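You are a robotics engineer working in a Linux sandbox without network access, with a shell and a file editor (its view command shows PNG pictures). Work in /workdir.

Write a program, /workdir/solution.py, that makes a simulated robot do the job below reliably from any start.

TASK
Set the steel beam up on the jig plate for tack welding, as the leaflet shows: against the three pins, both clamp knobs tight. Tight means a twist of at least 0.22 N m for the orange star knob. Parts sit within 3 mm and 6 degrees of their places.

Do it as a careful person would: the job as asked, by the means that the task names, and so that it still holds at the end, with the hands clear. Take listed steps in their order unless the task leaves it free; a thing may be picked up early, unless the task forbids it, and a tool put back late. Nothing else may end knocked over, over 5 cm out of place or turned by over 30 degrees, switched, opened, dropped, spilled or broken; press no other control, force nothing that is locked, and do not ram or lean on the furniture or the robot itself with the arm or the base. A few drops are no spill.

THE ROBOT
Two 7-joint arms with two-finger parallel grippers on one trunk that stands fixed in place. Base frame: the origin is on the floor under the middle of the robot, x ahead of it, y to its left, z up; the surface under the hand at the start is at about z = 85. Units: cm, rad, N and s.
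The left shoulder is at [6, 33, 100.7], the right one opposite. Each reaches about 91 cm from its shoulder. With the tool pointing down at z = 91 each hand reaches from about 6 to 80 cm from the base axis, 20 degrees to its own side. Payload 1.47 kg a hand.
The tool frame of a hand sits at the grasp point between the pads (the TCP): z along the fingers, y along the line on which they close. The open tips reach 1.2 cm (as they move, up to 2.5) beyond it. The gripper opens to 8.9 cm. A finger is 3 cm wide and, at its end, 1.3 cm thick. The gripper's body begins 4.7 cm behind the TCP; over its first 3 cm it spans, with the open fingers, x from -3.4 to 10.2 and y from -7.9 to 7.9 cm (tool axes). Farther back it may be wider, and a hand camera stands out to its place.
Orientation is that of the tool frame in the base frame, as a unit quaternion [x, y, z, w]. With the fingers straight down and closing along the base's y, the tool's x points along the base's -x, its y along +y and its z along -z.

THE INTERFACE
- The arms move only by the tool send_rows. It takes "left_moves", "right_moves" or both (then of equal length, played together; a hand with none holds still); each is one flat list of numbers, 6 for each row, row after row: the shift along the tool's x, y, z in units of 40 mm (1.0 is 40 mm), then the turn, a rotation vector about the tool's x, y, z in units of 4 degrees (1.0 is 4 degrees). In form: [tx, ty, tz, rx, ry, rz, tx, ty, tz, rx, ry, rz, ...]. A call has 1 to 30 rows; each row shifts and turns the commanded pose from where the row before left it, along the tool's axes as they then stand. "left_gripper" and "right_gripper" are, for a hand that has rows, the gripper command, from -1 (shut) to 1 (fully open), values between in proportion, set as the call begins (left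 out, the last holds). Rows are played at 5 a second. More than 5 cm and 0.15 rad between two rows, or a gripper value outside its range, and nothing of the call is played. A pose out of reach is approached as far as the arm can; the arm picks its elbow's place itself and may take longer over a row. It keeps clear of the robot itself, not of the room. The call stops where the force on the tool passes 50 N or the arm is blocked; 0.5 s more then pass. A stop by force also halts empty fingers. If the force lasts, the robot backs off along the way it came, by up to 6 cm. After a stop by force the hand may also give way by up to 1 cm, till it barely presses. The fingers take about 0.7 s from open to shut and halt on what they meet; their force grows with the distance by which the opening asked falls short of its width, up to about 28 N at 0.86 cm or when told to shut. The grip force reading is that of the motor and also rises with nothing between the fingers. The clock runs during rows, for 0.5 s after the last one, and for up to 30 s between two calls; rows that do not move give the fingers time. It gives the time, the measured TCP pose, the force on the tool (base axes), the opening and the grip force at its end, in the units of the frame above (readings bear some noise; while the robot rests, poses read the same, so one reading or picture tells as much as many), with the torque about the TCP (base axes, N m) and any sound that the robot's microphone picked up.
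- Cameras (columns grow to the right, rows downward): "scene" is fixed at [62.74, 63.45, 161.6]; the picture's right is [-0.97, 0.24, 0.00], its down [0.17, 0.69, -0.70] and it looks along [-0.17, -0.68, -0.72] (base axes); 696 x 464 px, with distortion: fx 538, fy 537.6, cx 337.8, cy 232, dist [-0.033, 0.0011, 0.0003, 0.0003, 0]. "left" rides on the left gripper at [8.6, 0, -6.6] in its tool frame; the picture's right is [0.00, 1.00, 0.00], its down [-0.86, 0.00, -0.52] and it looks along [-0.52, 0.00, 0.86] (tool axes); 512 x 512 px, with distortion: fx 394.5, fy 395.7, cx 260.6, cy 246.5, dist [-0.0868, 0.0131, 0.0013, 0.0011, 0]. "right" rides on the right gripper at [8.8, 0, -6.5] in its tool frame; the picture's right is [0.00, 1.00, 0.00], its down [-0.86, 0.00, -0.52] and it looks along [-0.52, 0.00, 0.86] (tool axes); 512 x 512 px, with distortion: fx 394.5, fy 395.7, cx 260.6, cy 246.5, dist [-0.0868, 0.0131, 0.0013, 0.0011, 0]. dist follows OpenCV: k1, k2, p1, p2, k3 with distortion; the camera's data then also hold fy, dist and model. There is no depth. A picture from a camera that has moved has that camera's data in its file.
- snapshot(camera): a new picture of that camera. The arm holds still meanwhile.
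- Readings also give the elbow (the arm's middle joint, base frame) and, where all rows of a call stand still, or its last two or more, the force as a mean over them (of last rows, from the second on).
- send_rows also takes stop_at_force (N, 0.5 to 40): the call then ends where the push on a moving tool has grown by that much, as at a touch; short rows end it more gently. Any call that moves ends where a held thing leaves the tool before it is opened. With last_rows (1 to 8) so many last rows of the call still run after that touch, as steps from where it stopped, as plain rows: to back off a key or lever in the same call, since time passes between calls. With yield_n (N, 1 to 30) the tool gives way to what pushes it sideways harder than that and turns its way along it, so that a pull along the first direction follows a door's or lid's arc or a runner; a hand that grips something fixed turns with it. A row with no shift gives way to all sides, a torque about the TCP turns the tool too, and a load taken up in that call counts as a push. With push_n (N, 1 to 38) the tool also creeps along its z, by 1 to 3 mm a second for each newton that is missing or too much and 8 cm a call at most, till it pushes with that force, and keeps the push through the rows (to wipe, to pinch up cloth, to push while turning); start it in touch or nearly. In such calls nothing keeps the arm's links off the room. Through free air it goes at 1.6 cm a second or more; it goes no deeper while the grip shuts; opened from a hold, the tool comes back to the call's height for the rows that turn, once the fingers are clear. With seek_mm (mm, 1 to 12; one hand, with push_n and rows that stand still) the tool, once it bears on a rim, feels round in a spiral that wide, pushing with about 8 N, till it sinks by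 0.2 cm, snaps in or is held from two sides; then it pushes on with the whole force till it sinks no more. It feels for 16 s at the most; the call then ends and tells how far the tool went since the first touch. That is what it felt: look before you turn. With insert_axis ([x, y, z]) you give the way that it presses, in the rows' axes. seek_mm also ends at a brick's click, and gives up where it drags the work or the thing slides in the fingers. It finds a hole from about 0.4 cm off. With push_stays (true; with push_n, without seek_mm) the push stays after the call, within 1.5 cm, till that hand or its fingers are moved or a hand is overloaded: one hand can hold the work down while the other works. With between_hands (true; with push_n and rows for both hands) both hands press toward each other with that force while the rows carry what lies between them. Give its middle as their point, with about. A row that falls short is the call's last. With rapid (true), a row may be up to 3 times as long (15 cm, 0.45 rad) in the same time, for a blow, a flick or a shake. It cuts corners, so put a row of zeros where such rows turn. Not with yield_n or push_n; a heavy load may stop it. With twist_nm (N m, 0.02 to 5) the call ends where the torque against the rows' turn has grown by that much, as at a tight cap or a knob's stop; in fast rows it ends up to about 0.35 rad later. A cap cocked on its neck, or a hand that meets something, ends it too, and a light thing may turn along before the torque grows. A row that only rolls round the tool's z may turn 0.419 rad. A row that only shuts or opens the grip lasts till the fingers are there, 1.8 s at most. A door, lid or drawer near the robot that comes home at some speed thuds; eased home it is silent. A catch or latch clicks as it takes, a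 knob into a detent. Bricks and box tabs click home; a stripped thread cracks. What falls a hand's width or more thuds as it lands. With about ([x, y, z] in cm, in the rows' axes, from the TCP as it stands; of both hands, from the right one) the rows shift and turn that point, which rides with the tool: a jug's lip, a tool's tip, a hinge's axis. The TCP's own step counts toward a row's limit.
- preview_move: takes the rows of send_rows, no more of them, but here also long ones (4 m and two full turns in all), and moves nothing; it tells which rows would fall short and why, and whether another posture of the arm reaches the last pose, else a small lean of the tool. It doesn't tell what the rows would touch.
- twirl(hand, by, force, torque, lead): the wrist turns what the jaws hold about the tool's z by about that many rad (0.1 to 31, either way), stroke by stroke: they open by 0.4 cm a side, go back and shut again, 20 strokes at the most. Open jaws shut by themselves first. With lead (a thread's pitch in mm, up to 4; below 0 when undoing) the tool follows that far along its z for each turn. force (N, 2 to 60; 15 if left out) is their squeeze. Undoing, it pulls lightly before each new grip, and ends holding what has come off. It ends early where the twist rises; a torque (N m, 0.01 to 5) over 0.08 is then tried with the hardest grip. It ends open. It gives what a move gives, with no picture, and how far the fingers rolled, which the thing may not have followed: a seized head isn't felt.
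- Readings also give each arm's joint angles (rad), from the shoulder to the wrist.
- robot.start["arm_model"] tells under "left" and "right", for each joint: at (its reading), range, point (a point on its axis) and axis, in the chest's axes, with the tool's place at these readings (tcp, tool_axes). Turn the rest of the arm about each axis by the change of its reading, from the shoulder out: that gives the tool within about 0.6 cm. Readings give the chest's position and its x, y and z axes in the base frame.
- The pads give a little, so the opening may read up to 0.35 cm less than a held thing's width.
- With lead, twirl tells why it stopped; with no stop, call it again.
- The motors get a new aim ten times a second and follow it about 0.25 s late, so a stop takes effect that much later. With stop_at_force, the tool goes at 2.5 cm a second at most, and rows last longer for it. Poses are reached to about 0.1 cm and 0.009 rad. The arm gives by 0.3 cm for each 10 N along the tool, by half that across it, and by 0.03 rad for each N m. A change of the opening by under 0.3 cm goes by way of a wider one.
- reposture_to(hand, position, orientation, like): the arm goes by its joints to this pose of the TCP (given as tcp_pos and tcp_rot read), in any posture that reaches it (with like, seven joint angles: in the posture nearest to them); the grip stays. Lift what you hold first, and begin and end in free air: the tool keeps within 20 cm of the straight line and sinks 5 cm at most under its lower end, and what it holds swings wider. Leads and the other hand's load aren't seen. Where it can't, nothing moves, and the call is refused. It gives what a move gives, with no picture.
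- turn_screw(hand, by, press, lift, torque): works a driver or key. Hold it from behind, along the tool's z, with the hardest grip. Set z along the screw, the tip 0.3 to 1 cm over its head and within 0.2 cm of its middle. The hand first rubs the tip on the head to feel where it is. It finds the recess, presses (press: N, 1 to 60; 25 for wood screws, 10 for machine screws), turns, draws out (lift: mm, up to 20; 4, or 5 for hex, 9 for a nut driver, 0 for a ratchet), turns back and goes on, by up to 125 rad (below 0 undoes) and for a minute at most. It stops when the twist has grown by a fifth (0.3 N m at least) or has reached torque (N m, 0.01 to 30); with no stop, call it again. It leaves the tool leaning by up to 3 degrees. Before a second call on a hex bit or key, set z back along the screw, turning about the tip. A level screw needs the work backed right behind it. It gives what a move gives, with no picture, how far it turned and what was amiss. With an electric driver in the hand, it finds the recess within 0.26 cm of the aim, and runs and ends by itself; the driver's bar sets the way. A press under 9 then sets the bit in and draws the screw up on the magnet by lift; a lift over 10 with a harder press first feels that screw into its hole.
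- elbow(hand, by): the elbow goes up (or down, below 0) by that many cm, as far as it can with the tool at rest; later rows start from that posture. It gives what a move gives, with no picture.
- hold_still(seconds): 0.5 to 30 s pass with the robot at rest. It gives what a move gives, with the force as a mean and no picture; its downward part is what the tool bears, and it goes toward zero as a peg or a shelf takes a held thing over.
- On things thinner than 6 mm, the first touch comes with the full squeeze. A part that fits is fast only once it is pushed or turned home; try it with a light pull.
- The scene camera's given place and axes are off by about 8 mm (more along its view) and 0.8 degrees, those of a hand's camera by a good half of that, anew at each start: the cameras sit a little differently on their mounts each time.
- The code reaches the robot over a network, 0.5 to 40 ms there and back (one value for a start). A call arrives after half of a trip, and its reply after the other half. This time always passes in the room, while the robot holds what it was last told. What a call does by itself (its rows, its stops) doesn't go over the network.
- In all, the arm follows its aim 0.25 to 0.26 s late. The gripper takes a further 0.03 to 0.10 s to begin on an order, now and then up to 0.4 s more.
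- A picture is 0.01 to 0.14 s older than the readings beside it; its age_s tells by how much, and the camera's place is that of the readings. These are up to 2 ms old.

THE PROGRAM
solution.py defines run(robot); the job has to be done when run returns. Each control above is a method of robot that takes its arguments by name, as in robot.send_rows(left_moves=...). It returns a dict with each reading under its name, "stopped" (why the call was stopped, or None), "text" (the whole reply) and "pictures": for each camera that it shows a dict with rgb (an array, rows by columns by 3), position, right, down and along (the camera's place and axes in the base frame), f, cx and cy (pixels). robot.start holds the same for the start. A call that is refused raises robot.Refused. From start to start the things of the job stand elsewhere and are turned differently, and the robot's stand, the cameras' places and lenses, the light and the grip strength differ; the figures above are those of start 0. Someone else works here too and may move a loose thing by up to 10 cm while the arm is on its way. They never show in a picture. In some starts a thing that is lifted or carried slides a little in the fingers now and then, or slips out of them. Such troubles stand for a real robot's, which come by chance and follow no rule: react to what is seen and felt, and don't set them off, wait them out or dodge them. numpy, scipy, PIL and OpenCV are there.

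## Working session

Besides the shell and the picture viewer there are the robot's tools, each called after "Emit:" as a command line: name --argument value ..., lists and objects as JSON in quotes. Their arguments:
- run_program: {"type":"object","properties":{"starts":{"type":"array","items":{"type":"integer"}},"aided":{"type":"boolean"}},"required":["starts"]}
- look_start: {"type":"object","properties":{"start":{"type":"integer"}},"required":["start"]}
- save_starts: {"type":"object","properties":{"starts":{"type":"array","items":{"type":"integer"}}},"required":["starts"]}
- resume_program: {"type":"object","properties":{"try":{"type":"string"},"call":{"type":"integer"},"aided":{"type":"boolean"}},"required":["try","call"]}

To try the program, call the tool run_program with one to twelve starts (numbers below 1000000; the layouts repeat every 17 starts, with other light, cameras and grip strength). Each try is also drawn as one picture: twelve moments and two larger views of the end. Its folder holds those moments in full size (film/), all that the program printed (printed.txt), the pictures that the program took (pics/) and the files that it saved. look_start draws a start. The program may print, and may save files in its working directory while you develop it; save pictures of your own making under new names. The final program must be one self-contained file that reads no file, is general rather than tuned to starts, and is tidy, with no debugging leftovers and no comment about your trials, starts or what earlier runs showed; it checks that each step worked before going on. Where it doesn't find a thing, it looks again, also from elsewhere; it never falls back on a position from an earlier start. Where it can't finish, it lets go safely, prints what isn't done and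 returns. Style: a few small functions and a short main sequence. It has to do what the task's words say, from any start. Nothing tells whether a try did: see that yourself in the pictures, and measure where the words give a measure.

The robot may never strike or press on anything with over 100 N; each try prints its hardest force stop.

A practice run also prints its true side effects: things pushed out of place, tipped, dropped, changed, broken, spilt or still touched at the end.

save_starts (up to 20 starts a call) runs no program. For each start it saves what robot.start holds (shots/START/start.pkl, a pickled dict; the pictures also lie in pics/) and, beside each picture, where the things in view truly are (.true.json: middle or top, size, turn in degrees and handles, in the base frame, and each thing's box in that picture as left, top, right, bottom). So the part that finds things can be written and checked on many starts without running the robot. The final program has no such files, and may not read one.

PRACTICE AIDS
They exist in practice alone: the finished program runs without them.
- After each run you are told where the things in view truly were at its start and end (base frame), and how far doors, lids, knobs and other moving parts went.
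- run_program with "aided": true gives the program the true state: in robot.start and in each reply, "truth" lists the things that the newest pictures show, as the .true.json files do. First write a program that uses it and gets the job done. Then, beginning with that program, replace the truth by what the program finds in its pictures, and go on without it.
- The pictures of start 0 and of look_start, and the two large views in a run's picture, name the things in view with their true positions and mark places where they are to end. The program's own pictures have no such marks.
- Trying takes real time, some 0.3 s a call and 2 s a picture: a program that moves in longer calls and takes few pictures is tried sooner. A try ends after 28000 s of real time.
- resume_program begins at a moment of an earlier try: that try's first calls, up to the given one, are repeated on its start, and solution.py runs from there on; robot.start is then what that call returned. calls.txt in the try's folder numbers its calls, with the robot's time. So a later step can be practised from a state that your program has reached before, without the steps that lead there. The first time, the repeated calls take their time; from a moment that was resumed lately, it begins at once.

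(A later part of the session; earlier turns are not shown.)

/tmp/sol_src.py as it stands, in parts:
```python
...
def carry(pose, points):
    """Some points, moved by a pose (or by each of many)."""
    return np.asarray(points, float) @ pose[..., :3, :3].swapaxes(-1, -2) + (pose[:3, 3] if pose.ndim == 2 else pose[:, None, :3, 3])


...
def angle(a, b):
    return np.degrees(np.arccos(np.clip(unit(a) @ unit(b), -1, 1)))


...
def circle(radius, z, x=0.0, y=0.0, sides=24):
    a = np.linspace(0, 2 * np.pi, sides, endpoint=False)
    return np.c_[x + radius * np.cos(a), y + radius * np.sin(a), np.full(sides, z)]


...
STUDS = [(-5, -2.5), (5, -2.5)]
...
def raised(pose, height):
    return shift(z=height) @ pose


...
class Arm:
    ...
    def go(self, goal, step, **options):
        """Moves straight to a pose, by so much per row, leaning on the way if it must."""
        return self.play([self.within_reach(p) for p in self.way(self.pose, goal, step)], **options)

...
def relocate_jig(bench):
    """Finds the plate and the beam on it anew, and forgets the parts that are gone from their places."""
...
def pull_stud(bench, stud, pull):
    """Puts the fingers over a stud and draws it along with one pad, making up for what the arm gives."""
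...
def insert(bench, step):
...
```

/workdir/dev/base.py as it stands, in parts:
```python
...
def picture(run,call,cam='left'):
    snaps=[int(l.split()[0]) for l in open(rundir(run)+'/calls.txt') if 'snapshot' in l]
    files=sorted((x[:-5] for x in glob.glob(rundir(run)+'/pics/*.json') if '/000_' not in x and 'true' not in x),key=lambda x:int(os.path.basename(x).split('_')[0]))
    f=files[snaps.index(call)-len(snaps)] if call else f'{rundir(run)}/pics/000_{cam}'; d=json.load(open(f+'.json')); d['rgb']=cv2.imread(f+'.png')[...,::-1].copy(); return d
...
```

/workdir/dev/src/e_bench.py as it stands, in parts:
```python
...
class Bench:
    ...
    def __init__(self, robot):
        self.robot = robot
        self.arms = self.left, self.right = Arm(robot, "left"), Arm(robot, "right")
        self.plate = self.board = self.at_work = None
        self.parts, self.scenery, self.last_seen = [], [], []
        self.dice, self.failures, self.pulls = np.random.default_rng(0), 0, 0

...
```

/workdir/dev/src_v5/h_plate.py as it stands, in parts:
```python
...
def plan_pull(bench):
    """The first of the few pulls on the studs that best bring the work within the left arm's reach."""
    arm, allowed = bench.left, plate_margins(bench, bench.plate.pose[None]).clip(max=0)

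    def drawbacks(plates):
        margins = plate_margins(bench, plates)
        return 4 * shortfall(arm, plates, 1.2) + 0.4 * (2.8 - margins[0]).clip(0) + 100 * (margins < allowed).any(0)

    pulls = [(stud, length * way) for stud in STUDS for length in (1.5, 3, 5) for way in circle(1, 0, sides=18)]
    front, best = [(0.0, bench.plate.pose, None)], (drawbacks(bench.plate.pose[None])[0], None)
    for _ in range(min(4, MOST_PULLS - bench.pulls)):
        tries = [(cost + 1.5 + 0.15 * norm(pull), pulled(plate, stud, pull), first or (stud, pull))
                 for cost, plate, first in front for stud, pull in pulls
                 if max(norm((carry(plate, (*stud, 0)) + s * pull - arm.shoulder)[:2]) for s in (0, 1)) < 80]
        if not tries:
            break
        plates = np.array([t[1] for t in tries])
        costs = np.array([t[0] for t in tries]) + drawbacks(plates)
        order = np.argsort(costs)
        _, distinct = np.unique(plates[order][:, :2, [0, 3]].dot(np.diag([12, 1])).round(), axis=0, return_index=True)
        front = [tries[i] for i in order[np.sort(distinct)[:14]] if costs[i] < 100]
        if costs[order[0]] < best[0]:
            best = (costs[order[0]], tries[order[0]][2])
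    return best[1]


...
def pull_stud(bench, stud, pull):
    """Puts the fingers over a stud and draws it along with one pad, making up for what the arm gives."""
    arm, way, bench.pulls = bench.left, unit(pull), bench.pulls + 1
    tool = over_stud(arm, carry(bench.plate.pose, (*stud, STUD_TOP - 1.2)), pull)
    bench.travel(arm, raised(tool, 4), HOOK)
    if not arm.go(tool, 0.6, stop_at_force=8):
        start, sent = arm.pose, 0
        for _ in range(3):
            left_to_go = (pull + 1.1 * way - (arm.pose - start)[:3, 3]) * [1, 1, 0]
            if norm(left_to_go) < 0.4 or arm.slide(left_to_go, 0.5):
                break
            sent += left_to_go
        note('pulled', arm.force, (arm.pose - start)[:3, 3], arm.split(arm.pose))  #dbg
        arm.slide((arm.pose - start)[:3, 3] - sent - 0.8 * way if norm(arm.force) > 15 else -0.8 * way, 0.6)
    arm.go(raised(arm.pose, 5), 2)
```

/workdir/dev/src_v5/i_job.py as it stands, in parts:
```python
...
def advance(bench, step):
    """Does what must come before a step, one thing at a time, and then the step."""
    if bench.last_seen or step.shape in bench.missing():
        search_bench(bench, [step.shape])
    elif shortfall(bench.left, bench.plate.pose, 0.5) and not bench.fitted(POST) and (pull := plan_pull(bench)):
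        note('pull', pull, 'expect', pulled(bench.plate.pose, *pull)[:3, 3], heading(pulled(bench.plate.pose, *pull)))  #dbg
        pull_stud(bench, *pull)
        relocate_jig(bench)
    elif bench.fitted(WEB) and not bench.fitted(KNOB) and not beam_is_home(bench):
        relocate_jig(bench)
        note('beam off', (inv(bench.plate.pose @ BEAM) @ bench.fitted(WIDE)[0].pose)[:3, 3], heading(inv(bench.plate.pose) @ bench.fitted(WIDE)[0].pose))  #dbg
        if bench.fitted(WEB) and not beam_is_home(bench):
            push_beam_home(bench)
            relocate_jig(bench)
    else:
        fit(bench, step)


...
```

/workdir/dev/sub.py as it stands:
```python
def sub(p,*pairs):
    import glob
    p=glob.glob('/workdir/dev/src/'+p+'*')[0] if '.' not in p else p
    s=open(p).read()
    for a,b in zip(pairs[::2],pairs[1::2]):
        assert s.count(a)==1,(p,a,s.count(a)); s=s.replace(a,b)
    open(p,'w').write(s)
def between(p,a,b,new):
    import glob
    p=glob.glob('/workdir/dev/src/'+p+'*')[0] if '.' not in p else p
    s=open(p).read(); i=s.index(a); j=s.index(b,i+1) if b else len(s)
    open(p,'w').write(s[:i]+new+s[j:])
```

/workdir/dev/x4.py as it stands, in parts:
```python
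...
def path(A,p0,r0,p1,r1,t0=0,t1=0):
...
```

View /workdir/pics/a.png

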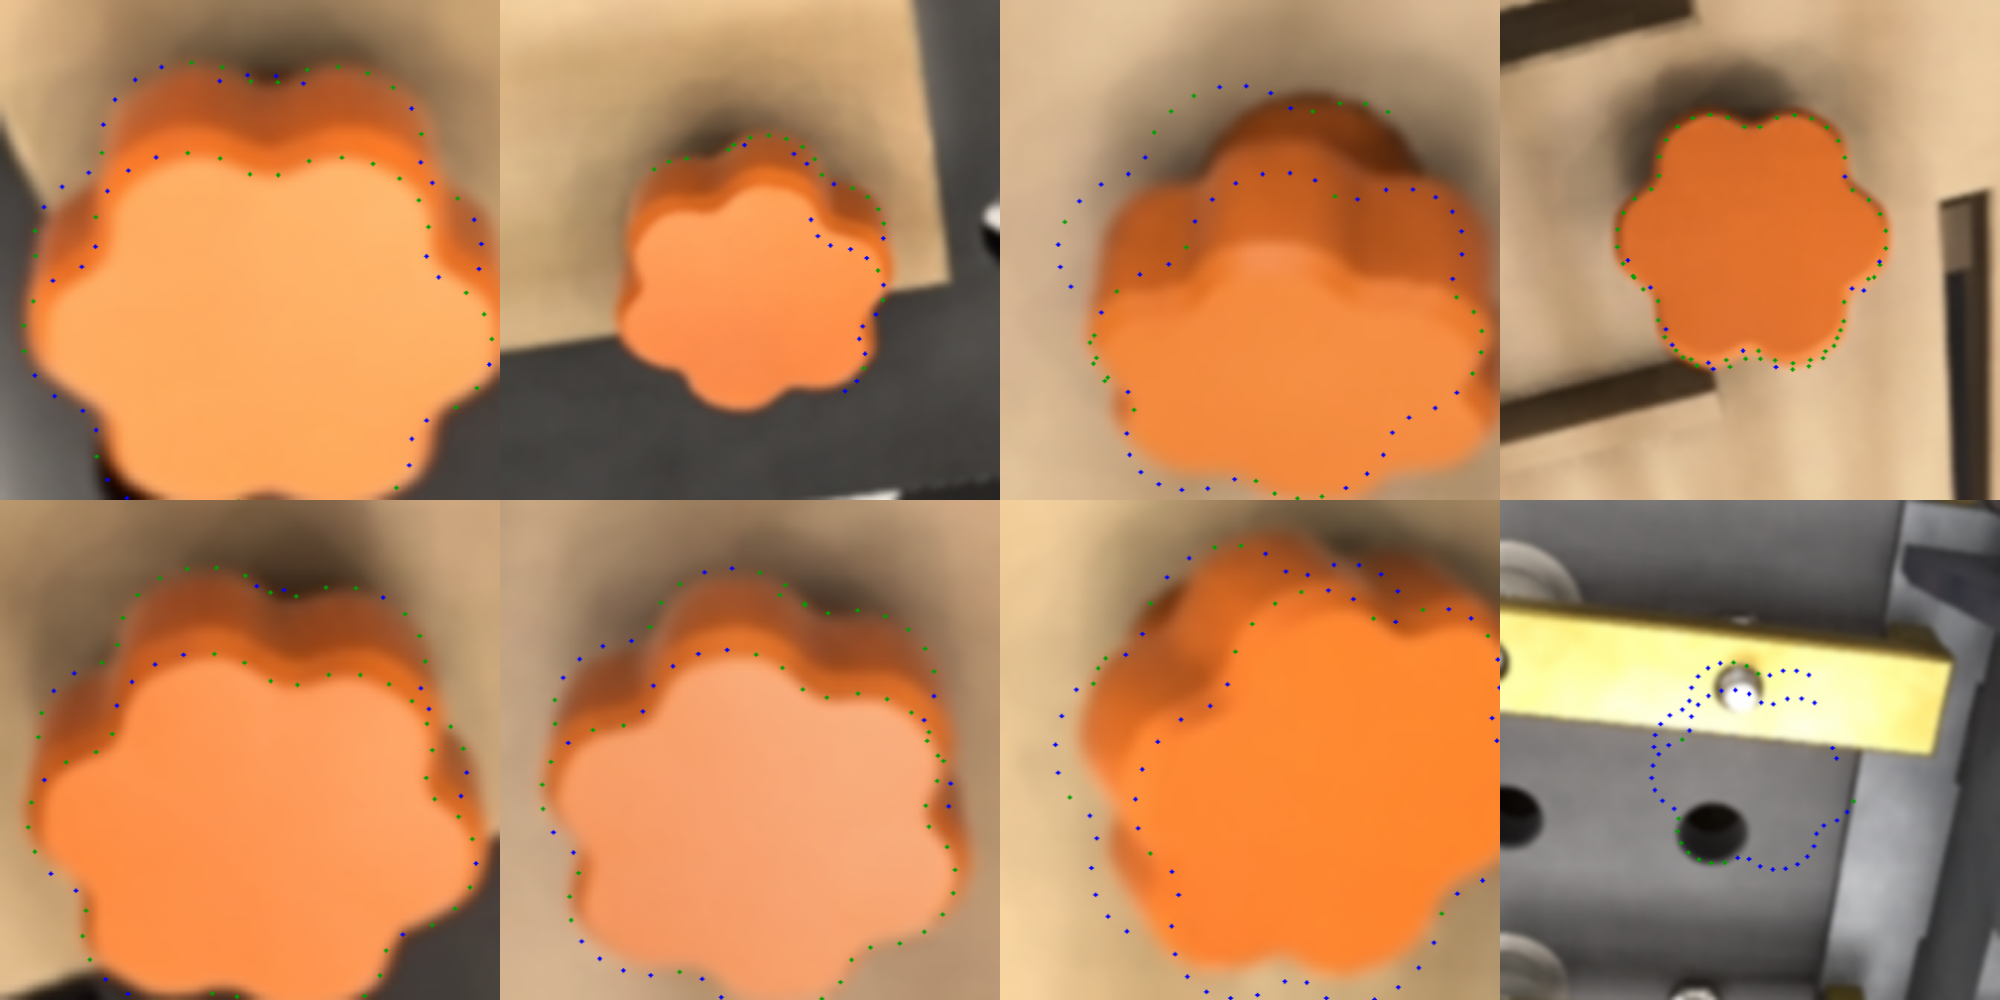

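```bash
cd /workdir/dev; cat > /tmp/v.py <<'EOF'
import sys; sys.path.insert(0,'/workdir/dev')
from base import *
run=sys.argv[1]
ims=[picture(run,int(c))['rgb'][...,::-1] for c in sys.argv[2:]]
ims=[(255*(im/255.)**.7).astype(np.uint8) for im in ims]
for im,c in zip(ims,sys.argv[2:]): cv2.putText(im,c,(5,20),0,.7,(0,255,0),2)
n=min(3,len(ims))
while len(ims)%n: ims.append(ims[0]*0)
cv2.imwrite('/workdir/pics/a.png',np.vstack([np.hstack(ims[i:i+n]) for i in range(0,len(ims),n)]))
EOF
cp /tmp/v.py v.py; python v.py 022_start53 33 35 43 45 53 55
```

```text
(no output)
```

View /workdir/pics/a.png

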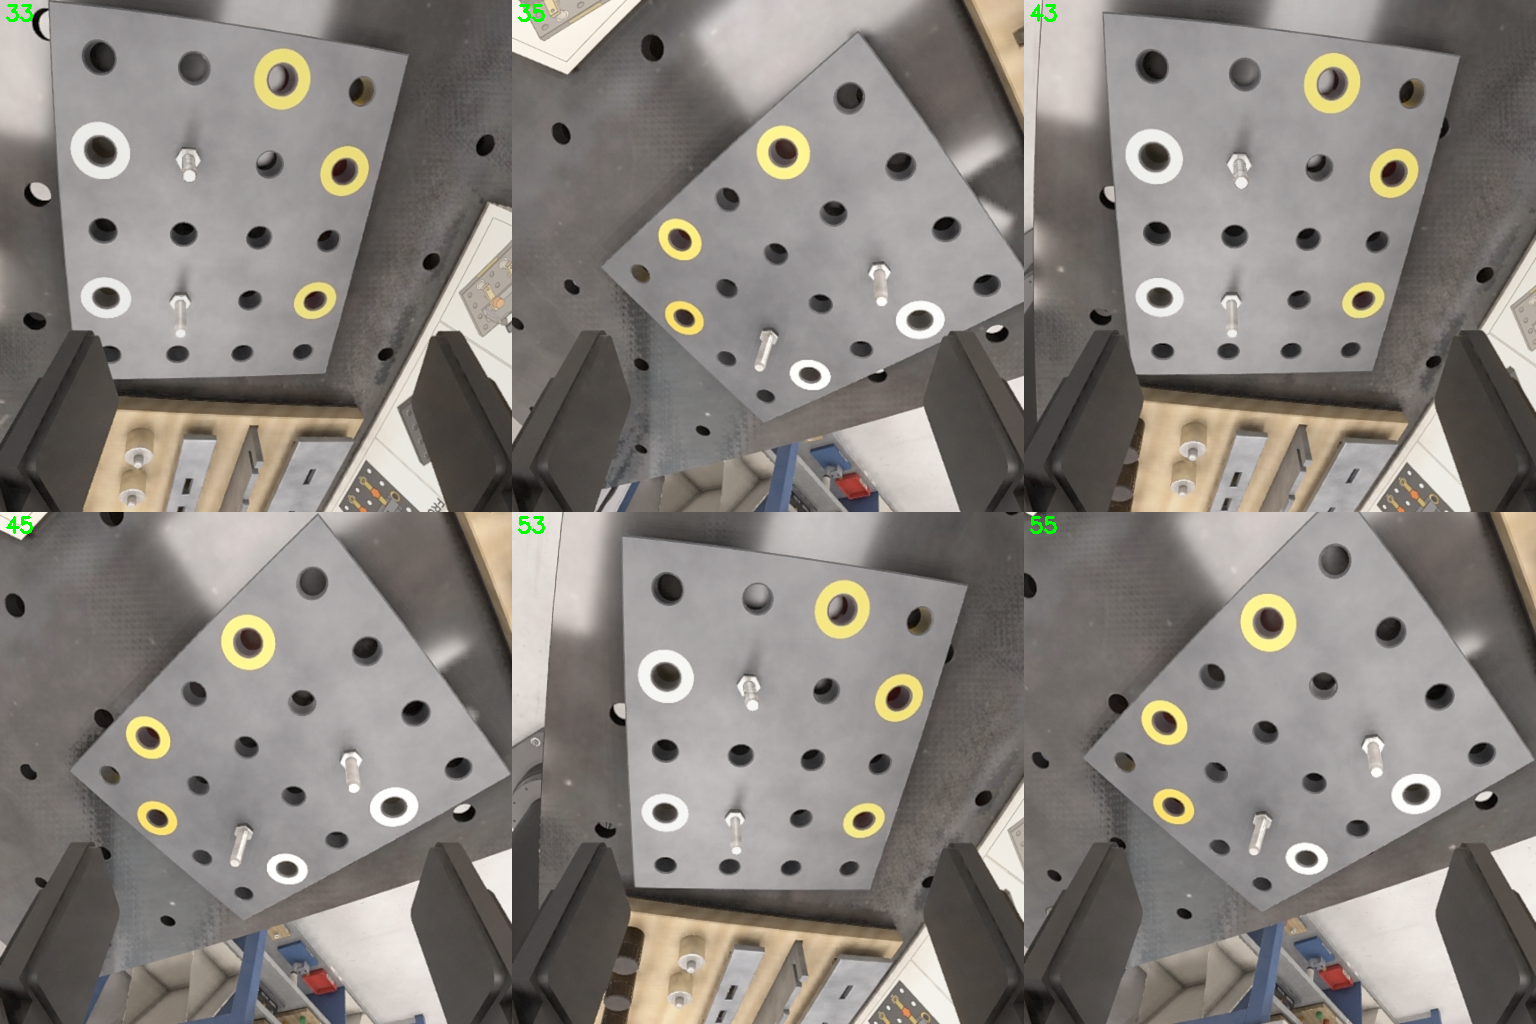

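View /workdir/runs/022_start53/film/04_186s.png

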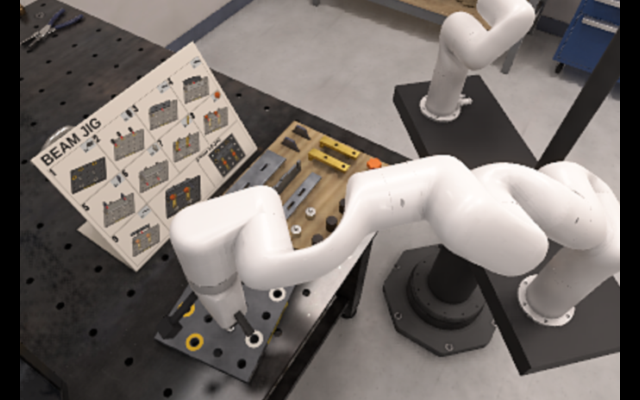

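```bash
cd /workdir/dev; ./lg 022_start63 '^pull ' '=== step 0' 330 | grep -v '^verify\|^jig\|^travel\|^follow' | head -48; for r in ../runs/0{17,18,19,20,21}*; do grep '^pull' $r/log.txt | cut -c1-110 | sed "s|^|$(basename $r) |"; done
```

```text
pull ((-5 -2.50) [-0.87 -4.92  0.  ]) expect [67.05 22.29 86.89] 157.29
#331 t854.2 n16 {'g': -0.46} p[73.41, 27.49, 94.74] F[-1.4, 0.1, -0.1] T[0.04, 0.0, 0.0] w2.44 e116 
#332 t856.5 n8 {'stop_at_force': 8} p[73.51, 27.6, 91.05] F[0.8, 0.0, 0.1] T[0.0, 0.01, 0.0] w2.44 e116 
#333 t860.6 n13 {} p[73.13, 26.09, 91.19] F[2.1, 4.6, 0.2] T[0.01, -0.03, -0.03] w2.53 e116 stops so far: 1 | stopped in row 13 (left hand): the arm was blocked (hand on something outside); the commanded pose is now the measured one
pulled [2.1 4.6 0.2] [-0.38 -1.51  0.14] [ 73.13  26.09  91.19   2.48  -0.73 178.54]
#334 t861.6 n2 {} p[73.2, 26.4, 91.15] F[-1.0, 0.1, -0.1] T[-0.01, 0.02, 0.0] w2.39 e116 stops so far: 1
#335 t862.9 n4 {} p[73.27, 26.38, 96.34] F[-0.3, -0.7, 0.5] T[0.03, 0.01, -0.01] w2.39 e116 stops so far: 1
#336 t866.8 n14 {'g': 1.0} p[69.31, 21.09, 103.43] F[0.4, -0.9, 0.5] T[0.0, -0.01, 0.01] w8.88 e120 stops so far: 1
#338 t872.6 n22 {'g': 1.0} p[70.49, 30.84, 103.31] F[-0.2, 0.8, 1.3] T[0.02, -0.02, 0.01] w8.88 e118 stops so far: 1
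relocate jig plate [68.02 25.62 86.89] 167.45 0.92
#340 t877.2 n9 {'g': 1.0} p[74.96, 21.65, 104.39] F[0.4, -0.5, 1.2] T[0.03, 0.01, -0.03] w8.88 e116 stops so far: 1
#342 t881.2 n14 {'g': 1.0} p[79.48, 19.14, 105.8] F[0.1, -0.6, 0.1] T[0.0, -0.02, -0.02] w8.88 e114 stops so far: 1
#344 t885.1 n14 {'g': 1.0} p[77.16, 10.65, 105.65] F[-0.6, 0.2, -0.8] T[0.01, -0.03, -0.01] w8.88 e116 stops so far: 1
#346 t889.1 n14 {'g': 1.0} p[72.29, 10.22, 104.41] F[-0.3, -0.1, -0.1] T[-0.01, 0.03, -0.01] w8.88 e117 stops so far: 1
candidates heel post ((0.72 [80.97 10.81 86.09]) (0.72 [80.97 10.81 86.09]))
#348 t909.0 n9 {'g': 1.0} p[78.31, 10.57, 95.61] F[-0.1, -0.2, -0.6] T[-0.02, 0.0, -0.03] w8.88 e112 stops so far: 1
#350 t912.9 n14 {'g': 1.0} p[79.52, 11.17, 96.83] F[0.3, 0.2, 0.0] T[-0.01, 0.03, 0.0] w8.88 e110 stops so far: 1
#352 t916.9 n14 {'g': 1.0} p[78.95, 12.58, 95.61] F[0.0, -0.6, -0.5] T[0.0, 0.03, -0.02] w8.88 e111 stops so far: 1
examine heel post [80.96 10.82 86.08] tilt 103.25 (0.75) True
candidates web ((0.42 [75.77  4.98 88.43]) (0.42 [76.    3.68 89.25]))
#354 t948.7 n6 {'g': 1.0} p[74.79, 10.5, 103.92] F[-0.8, -0.4, 0.1] T[-0.01, -0.01, -0.01] w8.88 e115 stops so far: 1
#356 t952.7 n14 {'g': 1.0} p[74.98, 5.04, 104.89] F[-0.7, -0.3, 0.2] T[0.01, 0.03, 0.0] w8.88 e115 stops so far: 1
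#358 t956.7 n14 {'g': 1.0} p[71.36, 1.77, 103.72] F[0.6, 0.0, 0.3] T[-0.02, 0.0, 0.03] w8.88 e116 stops so far: 1
examine web [76.38  5.19 87.17] tilt 133.00 (0.20) True
#360 t959.6 n4 {'g': 1.0} p[71.23, 0.8, 104.68] F[-0.2, -1.0, 0.4] T[0.02, 0.03, 0.01] w8.88 e116 stops so far: 1
#362 t963.6 n14 {'g': 1.0} p[74.8, 4.06, 105.66] F[-0.1, 0.9, 0.5] T[-0.02, -0.02, -0.01] w8.88 e116 stops so far: 1
#364 t967.8 n14 {'g': 1.0} p[74.83, 9.18, 104.67] F[-0.3, -0.3, -0.2] T[0.01, -0.02, -0.01] w8.88 e114 stops so far: 1
examine web [76.37  3.78 89.26] tilt 158.33 (0.38) False
#366 t970.5 n4 {'g': 1.0} p[75.84, 9.66, 104.53] F[-0.2, 0.2, -0.6] T[0.04, -0.02, 0.04] w8.88 e115 stops so far: 1
#368 t974.7 n14 {'g': 1.0} p[76.1, 4.55, 105.8] F[-0.1, -0.2, 0.4] T[0.01, 0.01, 0.01] w8.88 e116 stops so far: 1
#370 t978.7 n14 {'g': 1.0} p[72.62, 1.13, 104.63] F[-0.8, 0.2, -1.0] T[0.01, 0.01, 0.01] w8.88 e115 stops so far: 1
examine web [77.47  3.35 89.03] tilt 173.87 (0.43 0.34) False
candidates gusset ((0.52 [75.98  2.94 88.28]) (0.45 [63.34  8.57 88.41]))
#372 t1010.3 n5 {'g': 1.0} p[73.16, 2.1, 99.27] F[0.0, -0.4, -0.6] T[-0.02, 0.02, 0.01] w8.88 e115 stops so far: 1
#374 t1014.3 n14 {'g': 1.0} p[74.67, 3.33, 103.45] F[-0.6, 1.1, 0.6] T[0.03, -0.01, 0.01] w8.88 e114 stops so far: 1
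#376 t1018.3 n14 {'g': 1.0} p[74.86, 5.65, 99.1] F[0.6, -0.5, -0.2] T[0.03, -0.04, 0.0] w8.88 e113 stops so far: 1
examine gusset [76.18  3.71 87.93] tilt 49.19 (0.32) True
#378 t1021.3 n6 {'g': 1.0} p[64.42, 10.1, 99.24] F[0.3, -0.5, 0.3] T[-0.01, -0.03, 0.03] w8.88 e121 stops so far: 1
#380 t1025.2 n14 {'g': 1.0} p[64.82, 7.84, 99.59] F[0.0, 0.6, 0.2] T[0.02, 0.01, 0.01] w8.88 e120 stops so far: 1
#382 t1029.2 n14 {'g': 1.0} p[63.03, 6.8, 99.28] F[0.5, -0.9, -0.8] T[0.0, 0.01, 0.01] w8.88 e123 stops so far: 1
examine gusset [62.69  8.02 88.52] tilt 74.32 (0.17) True
#384 t1031.8 n4 {'g': 1.0} p[63.15, 5.49, 97.99] F[-0.1, -0.3, 0.6] T[0.02, 0.03, -0.02] w8.88 e122 stops so far: 1
#386 t1035.7 n14 {'g': 1.0} p[65.04, 6.57, 97.69] F[-0.2, 0.2, -0.2] T[0.04, 0.03, -0.01] w8.88 e120 stops so far: 1
#388 t1039.7 n14 {'g': 1.0} p[64.54, 8.97, 97.92] F[0.1, 0.7, 0.1] T[0.0, 0.0, -0.01] w8.88 e120 stops so far: 1
examine gusset [63.46  6.82 86.74] tilt 115.64 (0.14) True
#390 t1043.2 n8 {'g': 1.0} p[80.03, 11.96, 98.97] F[-0.4, -0.1, -0.2] T[0.02, 0.0, 0.04] w8.88 e112 stops so far: 1
#392 t1047.1 n14 {'g': 1.0} p[80.58, 9.86, 99.14] F[0.4, -0.4, 0.9] T[0.0, 0.01, 0.01] w8.88 e112 stops so far: 1
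#394 t1051.0 n14 {'g': 1.0} p[79.12, 8.41, 98.99] F[-0.5, 0.1, -0.4] T[-0.05, 0.03, -0.02] w8.88 e113 stops so far: 1
017_start5 pull ((-5 -2.50) [-3.83  3.21  0.  ]) expect [74.03 19.89 86.91] 137.53
017_start5 pull ((-5 -2.50) [-2.5   4.33  0.  ]) expect [74.87 20.85 86.91] 141.59
017_start5 pull ((-5 -2.50) [-4.7  -1.71  0.  ]) expect [71.46 20.58 86.91] 133.76
017_start5 pull ((5 -2.50) [-0.26  1.48  0.  ]) expect [71.44 21.52 86.91] 137.20
017_start5 pull ((-5 -2.50) [1.15 0.96 0.  ]) expect [72.52 21.82 86.91] 138.49
017_start5 pull ((5 -2.50) [-2.82 -1.03  0.  ]) expect [70.37 21.21 86.91] 145.84
017_start6 pull ((5 -2.50) [-4.7   1.71  0.  ]) expect [69.8  14.94 86.9 ] 68.67
017_start6 pull ((5 -2.50) [-1.5  2.6  0. ]) expect [69.65 17.35 86.9 ] 72.01
017_start6 pull ((-5 -2.50) [-1.15  0.96  0.  ]) expect [69.19 17.32 86.9 ] 66.21
017_start8 pull ((-5 -2.50) [-3.83  3.21  0.  ]) expect [75.   17.15 86.9 ] -123.92
017_start8 pull ((-5 -2.50) [-2.3   1.93  0.  ]) expect [74.08 18.03 86.9 ] -121.90
017_start8 pull ((5 -2.50) [-2.3   1.93  0.  ]) expect [72.65 18.54 86.9 ] -131.23
017_start8 pull ((5 -2.50) [-3.83  3.21  0.  ]) expect [69.38 20.32 86.9 ] -139.80
017_start9 pull ((-5 -2.50) [-2.3   1.93  0.  ]) expect [72.97 21.35 86.89] 69.42
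017_start9 pull ((5 -2.50) [-3.83  3.21  0.  ]) expect [70.63 22.71 86.89] 83.77
018_start19 pull ((-5 -2.50) [-3.83  3.21  0.  ]) expect [75.04 24.2  86.9 ] -124.12
018_start19 pull ((5 -2.50) [-2.82  1.03  0.  ]) expect [73.04 24.08 86.9 ] -132.66
018_start19 pull ((5 -2.50) [-2.3   1.93  0.  ]) expect [71.19 25.35 86.9 ] -139.27
018_start20 pull ((-5 -2.50) [-4.7   1.71  0.  ]) expect [70.04 23.18 86.89] -102.22
018_start27 pull ((5 -2.50) [-3.83  3.21  0.  ]) expect [70.65 19.98 86.92] -145.06
018_start27 pull ((5 -2.50) [-1.15  0.96  0.  ]) expect [70.32 19.89 86.92] -145.41
018_start31 pull ((5 -2.50) [-3.83  3.21  0.  ]) expect [70.65 27.04 86.91] -144.50
019_start22 pull ((-5 -2.50) [-2.82  1.03  0.  ]) expect [75.18 18.12 86.9 ] 132.83
019_start22 pull ((-5 -2.50) [-2.82  1.03  0.  ]) expect [75.06 18.11 86.9 ] 132.82
019_start22 pull ((-5 -2.50) [-2.82  1.03  0.  ]) expect [75.   18.15 86.9 ] 132.80
019_start22 pull ((-5 -2.50) [-2.82  1.03  0.  ]) expect [74.87 18.2  86.9 ] 132.77
019_start22 pull ((5 -2.50) [0.87 4.92 0.  ]) expect [78.   21.98 86.9 ] 127.76
019_start22 pull ((5 -2.50) [-0.52  2.95  0.  ]) expect [77.32 21.2  86.9 ] 130.25
019_start22 pull ((-5 -2.50) [-2.82  1.03  0.  ]) expect [75.14 20.45 86.9 ] 129.42
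019_start22 pull ((-5 -2.50) [-2.3   1.93  0.  ]) expect [75.01 21.23 86.9 ] 131.92
019_start22 pull ((-5 -2.50) [-1.5  0.   0. ]) expect [74.69 20.3  86.9 ] 131.36
019_start22 pull ((-5 -2.50) [-1.5  0.   0. ]) expect [74.2 20.3 86.9] 133.10
019_start22 pull ((-5 -2.50) [-1.5  0.   0. ]) expect [73.95 20.26 86.9 ] 133.76
019_start22 pull ((5 -2.50) [1.5 2.6 0. ]) expect [76.19 22.57 86.9 ] 129.79
019_start25 pull ((-5 -2.50) [-3.83  3.21  0.  ]) expect [75.   17.16 86.91] -123.62
019_start25 pull ((5 -2.50) [-3.83  3.21  0.  ]) expect [72.44 18.24 86.91] -139.26
019_start25 pull ((-5 -2.50) [-1.5  2.6  0. ]) expect [72.08 20.22 86.91] -130.76
020_start38 pull ((5 -2.50) [-3.83  3.21  0.  ]) expect [70.7   5.77 86.91] -144.96
020_start38 pulled [ 17.8 -27.    2.2] [-4.89  3.6   1.1 ] [64.05  5.32 91.91 -2.84 -3.18 74.32]
020_start38 pull ((-5 -2.50) [-2.5   4.33  0.  ]) expect [69.12  9.46 86.91] -134.41
020_start38 pulled [ 0.9 -2.8  0.3] [-3.39  4.02  0.93] [ 69.96  14.45  91.82  -3.89  -3.98 222.81]
020_start39 pull ((5 -2.50) [-1.15 -0.96  0.  ]) expect [77.14 16.16 86.92] 135.68
020_start39 pulled [18.5 29.4  0.9] [-2.12 -0.95  0.51] [ 74.31  21.35  91.31   1.41  -4.76 142.09]
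020_start39 pull ((-5 -2.50) [-0.26 -1.48  0.  ]) expect [77.11 15.48 86.92] 131.18
020_start39 pulled [-0.3  4.   0.6] [-0.25 -1.59  0.02] [ 81.69  13.41  90.87  -1.32 -19.31 186.71]
020_start39 pull ((-5 -2.50) [1.41 0.51 0.  ]) expect [78.49 16.38 86.92] 135.29
020_start39 pulled [-33.2 -11.7   2.7] [1.64 0.09 0.07] [ 83.53  14.3   90.78  -6.85 -19.85 123.01]
020_start39 pull ((5 -2.50) [-0.26 -1.48  0.  ]) expect [77.6  14.75 86.92] 135.56
020_start39 pulled [ 5.  35.8  1.1] [-0.63 -2.12 -0.07] [ 75.54  19.4   90.74   1.52  -2.76 182.58]
020_start39 pull ((5 -2.50) [1.15 0.96 0.  ]) expect [78.28 16.18 86.92] 131.93
020_start39 pulled [-27.  -21.9   1.7] [ 1.76  0.85 -0.08] [ 77.41  21.48  90.77  -2.66  -3.17 138.08]
020_start39 pull ((5 -2.50) [-0.75  1.3   0.  ]) expect [77.29 17.04 86.92] 134.58
020_start39 pulled [ 11.6 -34.1   0.3] [-1.47  1.55  0.38] [ 74.83  22.62  91.34  -2.64  -4.66 216.04]
020_start39 pull ((-5 -2.50) [-0.26 -1.48  0.  ]) expect [77.45 15.3  86.92] 130.56
020_start39 pulled [-1.3  3.7  0.3] [-0.26 -1.94 -0.01] [ 82.12  12.73  90.9   -1.35 -19.76 187.11]
020_start39 pull ((-5 -2.50) [-1.15  0.96  0.  ]) expect [76.26 16.41 86.92] 132.51
020_start39 pulled [ 0.4  0.9 -0.3] [-2.85  4.2   0.01] [ 79.21  17.78  90.69  -4.72 -19.5  241.96]
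020_start39 pull ((5 -2.50) [0.75 1.3  0.  ]) expect [77.58 17.1  86.92] 129.13
020_start39 pulled [-13.6 -33.7  -1. ] [1.35 1.55 0.03] [ 76.82  22.78  90.99  -2.45  -1.93 156.75]
020_start39 pull ((-5 -2.50) [0.26 1.48 0.  ]) expect [77.39 17.53 86.92] 134.17
020_start39 pulled [-0.5 -2.   0.6] [0.13 1.56 0.2 ] [ 82.06  16.02  90.99  -7.28 -18.9  180.11]
020_start39 pull ((5 -2.50) [-1.41 -0.51  0.  ]) expect [76.34 16.54 86.92] 135.14
020_start39 pulled [24.8 18.1 -1.2] [-2.45 -0.31  0.53] [ 73.35  21.98  91.3    0.54  -4.1  121.15]
020_start39 pull ((-5 -2.50) [ 0.26 -1.48  0.  ]) expect [76.76 15.6  86.92] 131.88
020_start39 pulled [-6.4 37.3  3.3] [ 0.56 -1.79 -0.14] [ 81.76  13.63  90.43  -0.55 -17.16 206.06]
020_start39 pull ((5 -2.50) [1.5 0.  0. ]) expect [77.63 16.33 86.92] 130.73
020_start39 pulled [-39.5   0.9   6.5] [ 1.92 -0.07 -0.25] [76.31 21.61 90.64 -0.81 -0.97 99.04]
020_start39 pull ((5 -2.50) [1.15 0.96 0.  ]) expect [77.61 17.32 86.92] 130.11
020_start39 pulled [-22.5 -25.7   1.6] [ 1.82  0.91 -0.14] [ 76.87  22.77  90.55  -2.59  -1.43 137.29]
020_start39 pull ((-5 -2.50) [ 0.26 -1.48  0.  ]) expect [77.67 15.63 86.92] 128.86
020_start39 pulled [-2.4  3.7  1.2] [ 0.58 -1.81 -0.08] [ 82.58  12.93  90.57  -0.69 -19.5  206.21]
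020_start39 pull ((5 -2.50) [2.3  1.93 0.  ]) expect [79.15 17.57 86.92] 123.20
020_start39 pulled [-20.7 -30.9   2.8] [ 2.96  2.18 -0.03] [ 78.9   23.48  90.87  -3.79  -5.82 136.52]
020_start39 pull ((5 -2.50) [ 1.15 -0.96  0.  ]) expect [79.88 16.35 86.92] 122.36
020_start39 pulled [-30.   25.8   3.2] [ 1.48 -0.57 -0.44] [ 79.37  22.26  90.32   0.83  -7.61 239.25]
020_start39 pull ((5 -2.50) [-2.82 -1.03  0.  ]) expect [77.08 16.33 86.92] 131.51
020_start39 pulled [30.6 22.5  4.1] [-3.91 -1.18  1.18] [ 74.    21.64  92.22   1.09 -10.28 121.5 ]
020_start39 pull ((5 -2.50) [-0.26 -1.48  0.  ]) expect [76.7  15.33 86.92] 133.53
020_start39 pulled [ 8.3 36.8  0.6] [-0.41 -1.79 -0.08] [ 74.76  20.45  90.98   2.06  -1.76 182.2 ]
020_start39 pull ((5 -2.50) [1.41 0.51 0.  ]) expect [77.72 16.68 86.92] 128.98
020_start39 pulled [-35.7 -10.    4.2] [ 1.84  0.28 -0.4 ] [ 76.73  21.86  90.5   -2.02  -1.66 118.17]
020_start39 pull ((-5 -2.50) [ 0.75 -1.3   0.  ]) expect [77.87 15.21 86.92] 129.40
020_start39 pulled [-19.   35.3   4.4] [ 1.22 -1.03 -0.18] [ 82.95  13.27  90.64  -1.35 -19.95 224.99]
020_start39 pull ((5 -2.50) [1.41 0.51 0.  ]) expect [78.33 16.34 86.92] 127.38
020_start39 pulled [-31.1 -16.7   2.6] [ 2.18  0.43 -0.24] [ 77.82  21.82  90.69  -2.62  -3.9  118.32]
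020_start39 pull ((5 -2.50) [-1.15 -0.96  0.  ]) expect [77.15 15.29 86.92] 132.30
020_start39 pulled [19.4 30.8  2.3] [-1.99 -0.95  0.58] [ 74.51  20.64  91.42   1.35  -5.74 142.49]
020_start39 pull ((5 -2.50) [-1.15  0.96  0.  ]) expect [76.25 16.62 86.92] 133.55
020_start39 pulled [ 20.7 -26.9   0.4] [-2.2   1.08  0.68] [ 73.53  22.24  91.37  -1.88  -4.22 237.11]
020_start39 pull ((5 -2.50) [ 1.15 -0.96  0.  ]) expect [77.3  15.32 86.92] 131.00
020_start39 pulled [-31.5  23.8   3.8] [ 1.48 -0.71 -0.22] [ 76.13  20.95  90.73   1.51  -1.31 240.73]
020_start39 pull ((5 -2.50) [1.5 0.  0. ]) expect [77.77 16.1  86.92] 129.10
020_start39 pulled [-39.7   3.9   7. ] [ 1.53 -0.03 -0.08] [76.45 21.57 90.79 -0.41 -1.54 98.73]
020_start39 pull ((5 -2.50) [1.5 0.  0. ]) expect [77.68 16.11 86.92] 129.41
020_start39 pulled [-39.3   2.7   5.8] [ 1.64  0.03 -0.13] [ 76.54  21.41  90.68  -0.89  -1.54 279.17]
020_start39 pull ((5 -2.50) [ 2.82 -1.03  0.  ]) expect [78.92 15.08 86.92] 126.69
020_start39 pulled [-0.1  0.3 -0.5] [ 1.28 -0.46 -0.49] [76.37 21.15 90.3  -0.3  -3.57 79.67]
020_start39 pull ((-5 -2.50) [ 0.75 -1.3   0.  ]) expect [77.93 15.07 86.92] 129.59
020_start39 pulled [-19.1  35.2   4.6] [ 1.22 -0.91 -0.06] [ 82.96  13.43  90.77  -1.73 -20.08 225.25]
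020_start39 pull ((-5 -2.50) [-0.26  1.48  0.  ]) expect [76.86 17.11 86.92] 134.67
020_start39 pulled [ 1.5 -2.7  0.1] [-0.75  1.64  0.66] [ 81.32  15.62  91.41  -8.2  -19.26 200.58]
020_start42 pull ((5 -2.50) [-3.83  3.21  0.  ]) expect [74.16 16.48 86.9 ] -145.22
020_start42 pulled [ 21.2 -28.4   2.2] [-4.86  3.91  1.07] [ 67.61  16.42  91.82  -1.6   -1.48 243.74]
020_start42 pull ((-5 -2.50) [-2.5   4.33  0.  ]) expect [72.42 20.25 86.9 ] -135.62
020_start42 pulled [ 1.6 -2.1  0.4] [-3.22  3.99  1.17] [ 73.39  25.14  92.14  -4.63  -6.01 212.5 ]
020_start42 pull ((-5 -2.50) [-0.75  1.3   0.  ]) expect [72.44 20.74 86.9 ] -135.39
020_start42 pulled [ 14.  -31.1  -1. ] [-1.46  1.62  0.23] [ 73.48  26.26  91.18  -1.75  -0.55 213.37]
020_start43 pull ((-5 -2.50) [-2.82  1.03  0.  ]) expect [72.63 20.48 86.89] 68.01
020_start43 pulled [ 30.2 -15.2  -0.5] [-3.77  1.03  0.64] [ 72.07  14.9   91.56  -2.6   -7.93 264.58]
020_start43 pull ((-5 -2.50) [-3.83  3.21  0.  ]) expect [69.81 23.06 86.89] 60.57
020_start43 pulled [ 16.3 -32.7  -0.8] [-4.74  3.75  0.46] [ 68.57  17.92  91.28  -2.34  -1.8  241.76]
021_start39 pull ((-5 -2.50) [-1.41 -0.51  0.  ]) expect [76.66 16.73 86.89] 130.43
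021_start39 pulled [-2.1 -2.4  0.9] [-2.56 -0.62  0.3 ] [ 80.25  14.32  90.88  -5.1  -19.76 124.22]
021_start39 pull ((5 -2.50) [-1.41 -0.51  0.  ]) expect [76.58 16.46 86.89] 135.86
021_start39 pulled [26.5 13.9 -2.9] [-2.45 -0.44  0.43] [ 73.6   21.92  91.32   0.77  -4.14 120.43]
021_start39 pull ((-5 -2.50) [-1.15 -0.96  0.  ]) expect [75.57 15.97 86.89] 132.49
021_start39 pulled [ 8.8  1.3 -2.8] [-1.69 -0.75  0.96] [ 79.81  14.22  91.59  -0.78 -19.74 147.39]
021_start39 pull ((-5 -2.50) [1.5 0.  0. ]) expect [77.66 15.94 86.89] 134.95
021_start39 pulled [-1.3  0.8 -0.8] [ 1.09  0.08 -0.37] [ 82.1   14.57  90.45  -5.19 -16.99 103.2 ]
021_start39 pull ((-5 -2.50) [0.75 1.3  0.  ]) expect [76.94 16.99 86.89] 137.29
021_start39 pulled [-20.2 -28.    2. ] [1.39 1.9  0.19] [ 82.39  16.29  90.95  -7.46 -16.19 160.72]
021_start39 pull ((-5 -2.50) [-1.15 -0.96  0.  ]) expect [75.82 16.15 86.89] 132.86
021_start39 pulled [4.6 1.7 0.7] [-1.87 -0.94  0.92] [ 79.84  14.34  91.62  -0.94 -20.54 147.62]
```

```bash
cd /workdir/dev; cat > /tmp/ed2.py <<'EOF'
import sys; sys.path.insert(0,'/workdir/dev')
from sub import *
sub('h_','''    pulls = [(stud, length * way) for stud in STUDS for length in (1.5, 3, 5) for way in circle(1, 0, sides=18)]
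''','''    pulls = [(stud, length * way) for stud in STUDS for length in (1.5, 3, 5) for way in circle(1, 0, sides=18)
             if all(stud != at or angle(way, pull) > 50 for at, pull in bench.stalled)]
''','''    arm.go(raised(arm.pose, 5), 2)
''','''    arm.go(raised(arm.pose, 5), 2)


def draw_nearer(bench, stud, pull):
    """Pulls the plate and finds it anew; a pull that hardly moved it is not tried again."""
    before = bench.plate.pose
    pull_stud(bench, stud, pull)
    relocate_jig(bench)
    if norm(carry(bench.plate.pose - before, (*stud, 0))) < 0.4 * norm(pull):
        bench.stalled.append((stud, pull))
''')
sub('i_','''        pull_stud(bench, *pull)
        relocate_jig(bench)
''','''        draw_nearer(bench, *pull)
''')
sub('e_','self.parts, self.scenery, self.last_seen = [], [], []','self.parts, self.scenery, self.last_seen, self.stalled = [], [], [], []')
EOF
python /tmp/ed2.py; ps aux | grep t35 | head; ls -la /tmp/fits* loads.pkl
```

```text
agent     3252  0.0  0.0   4320  2584 ?        S    19:13   0:00 grep t35
-rw-r--r-- 1 agent agent  15304189 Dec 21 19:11 /tmp/fits0.pkl
-rw-r--r-- 1 agent agent  14483645 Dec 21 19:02 /tmp/fits1.pkl
-rw-r--r-- 1 agent agent 158010929 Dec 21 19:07 loads.pkl
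```

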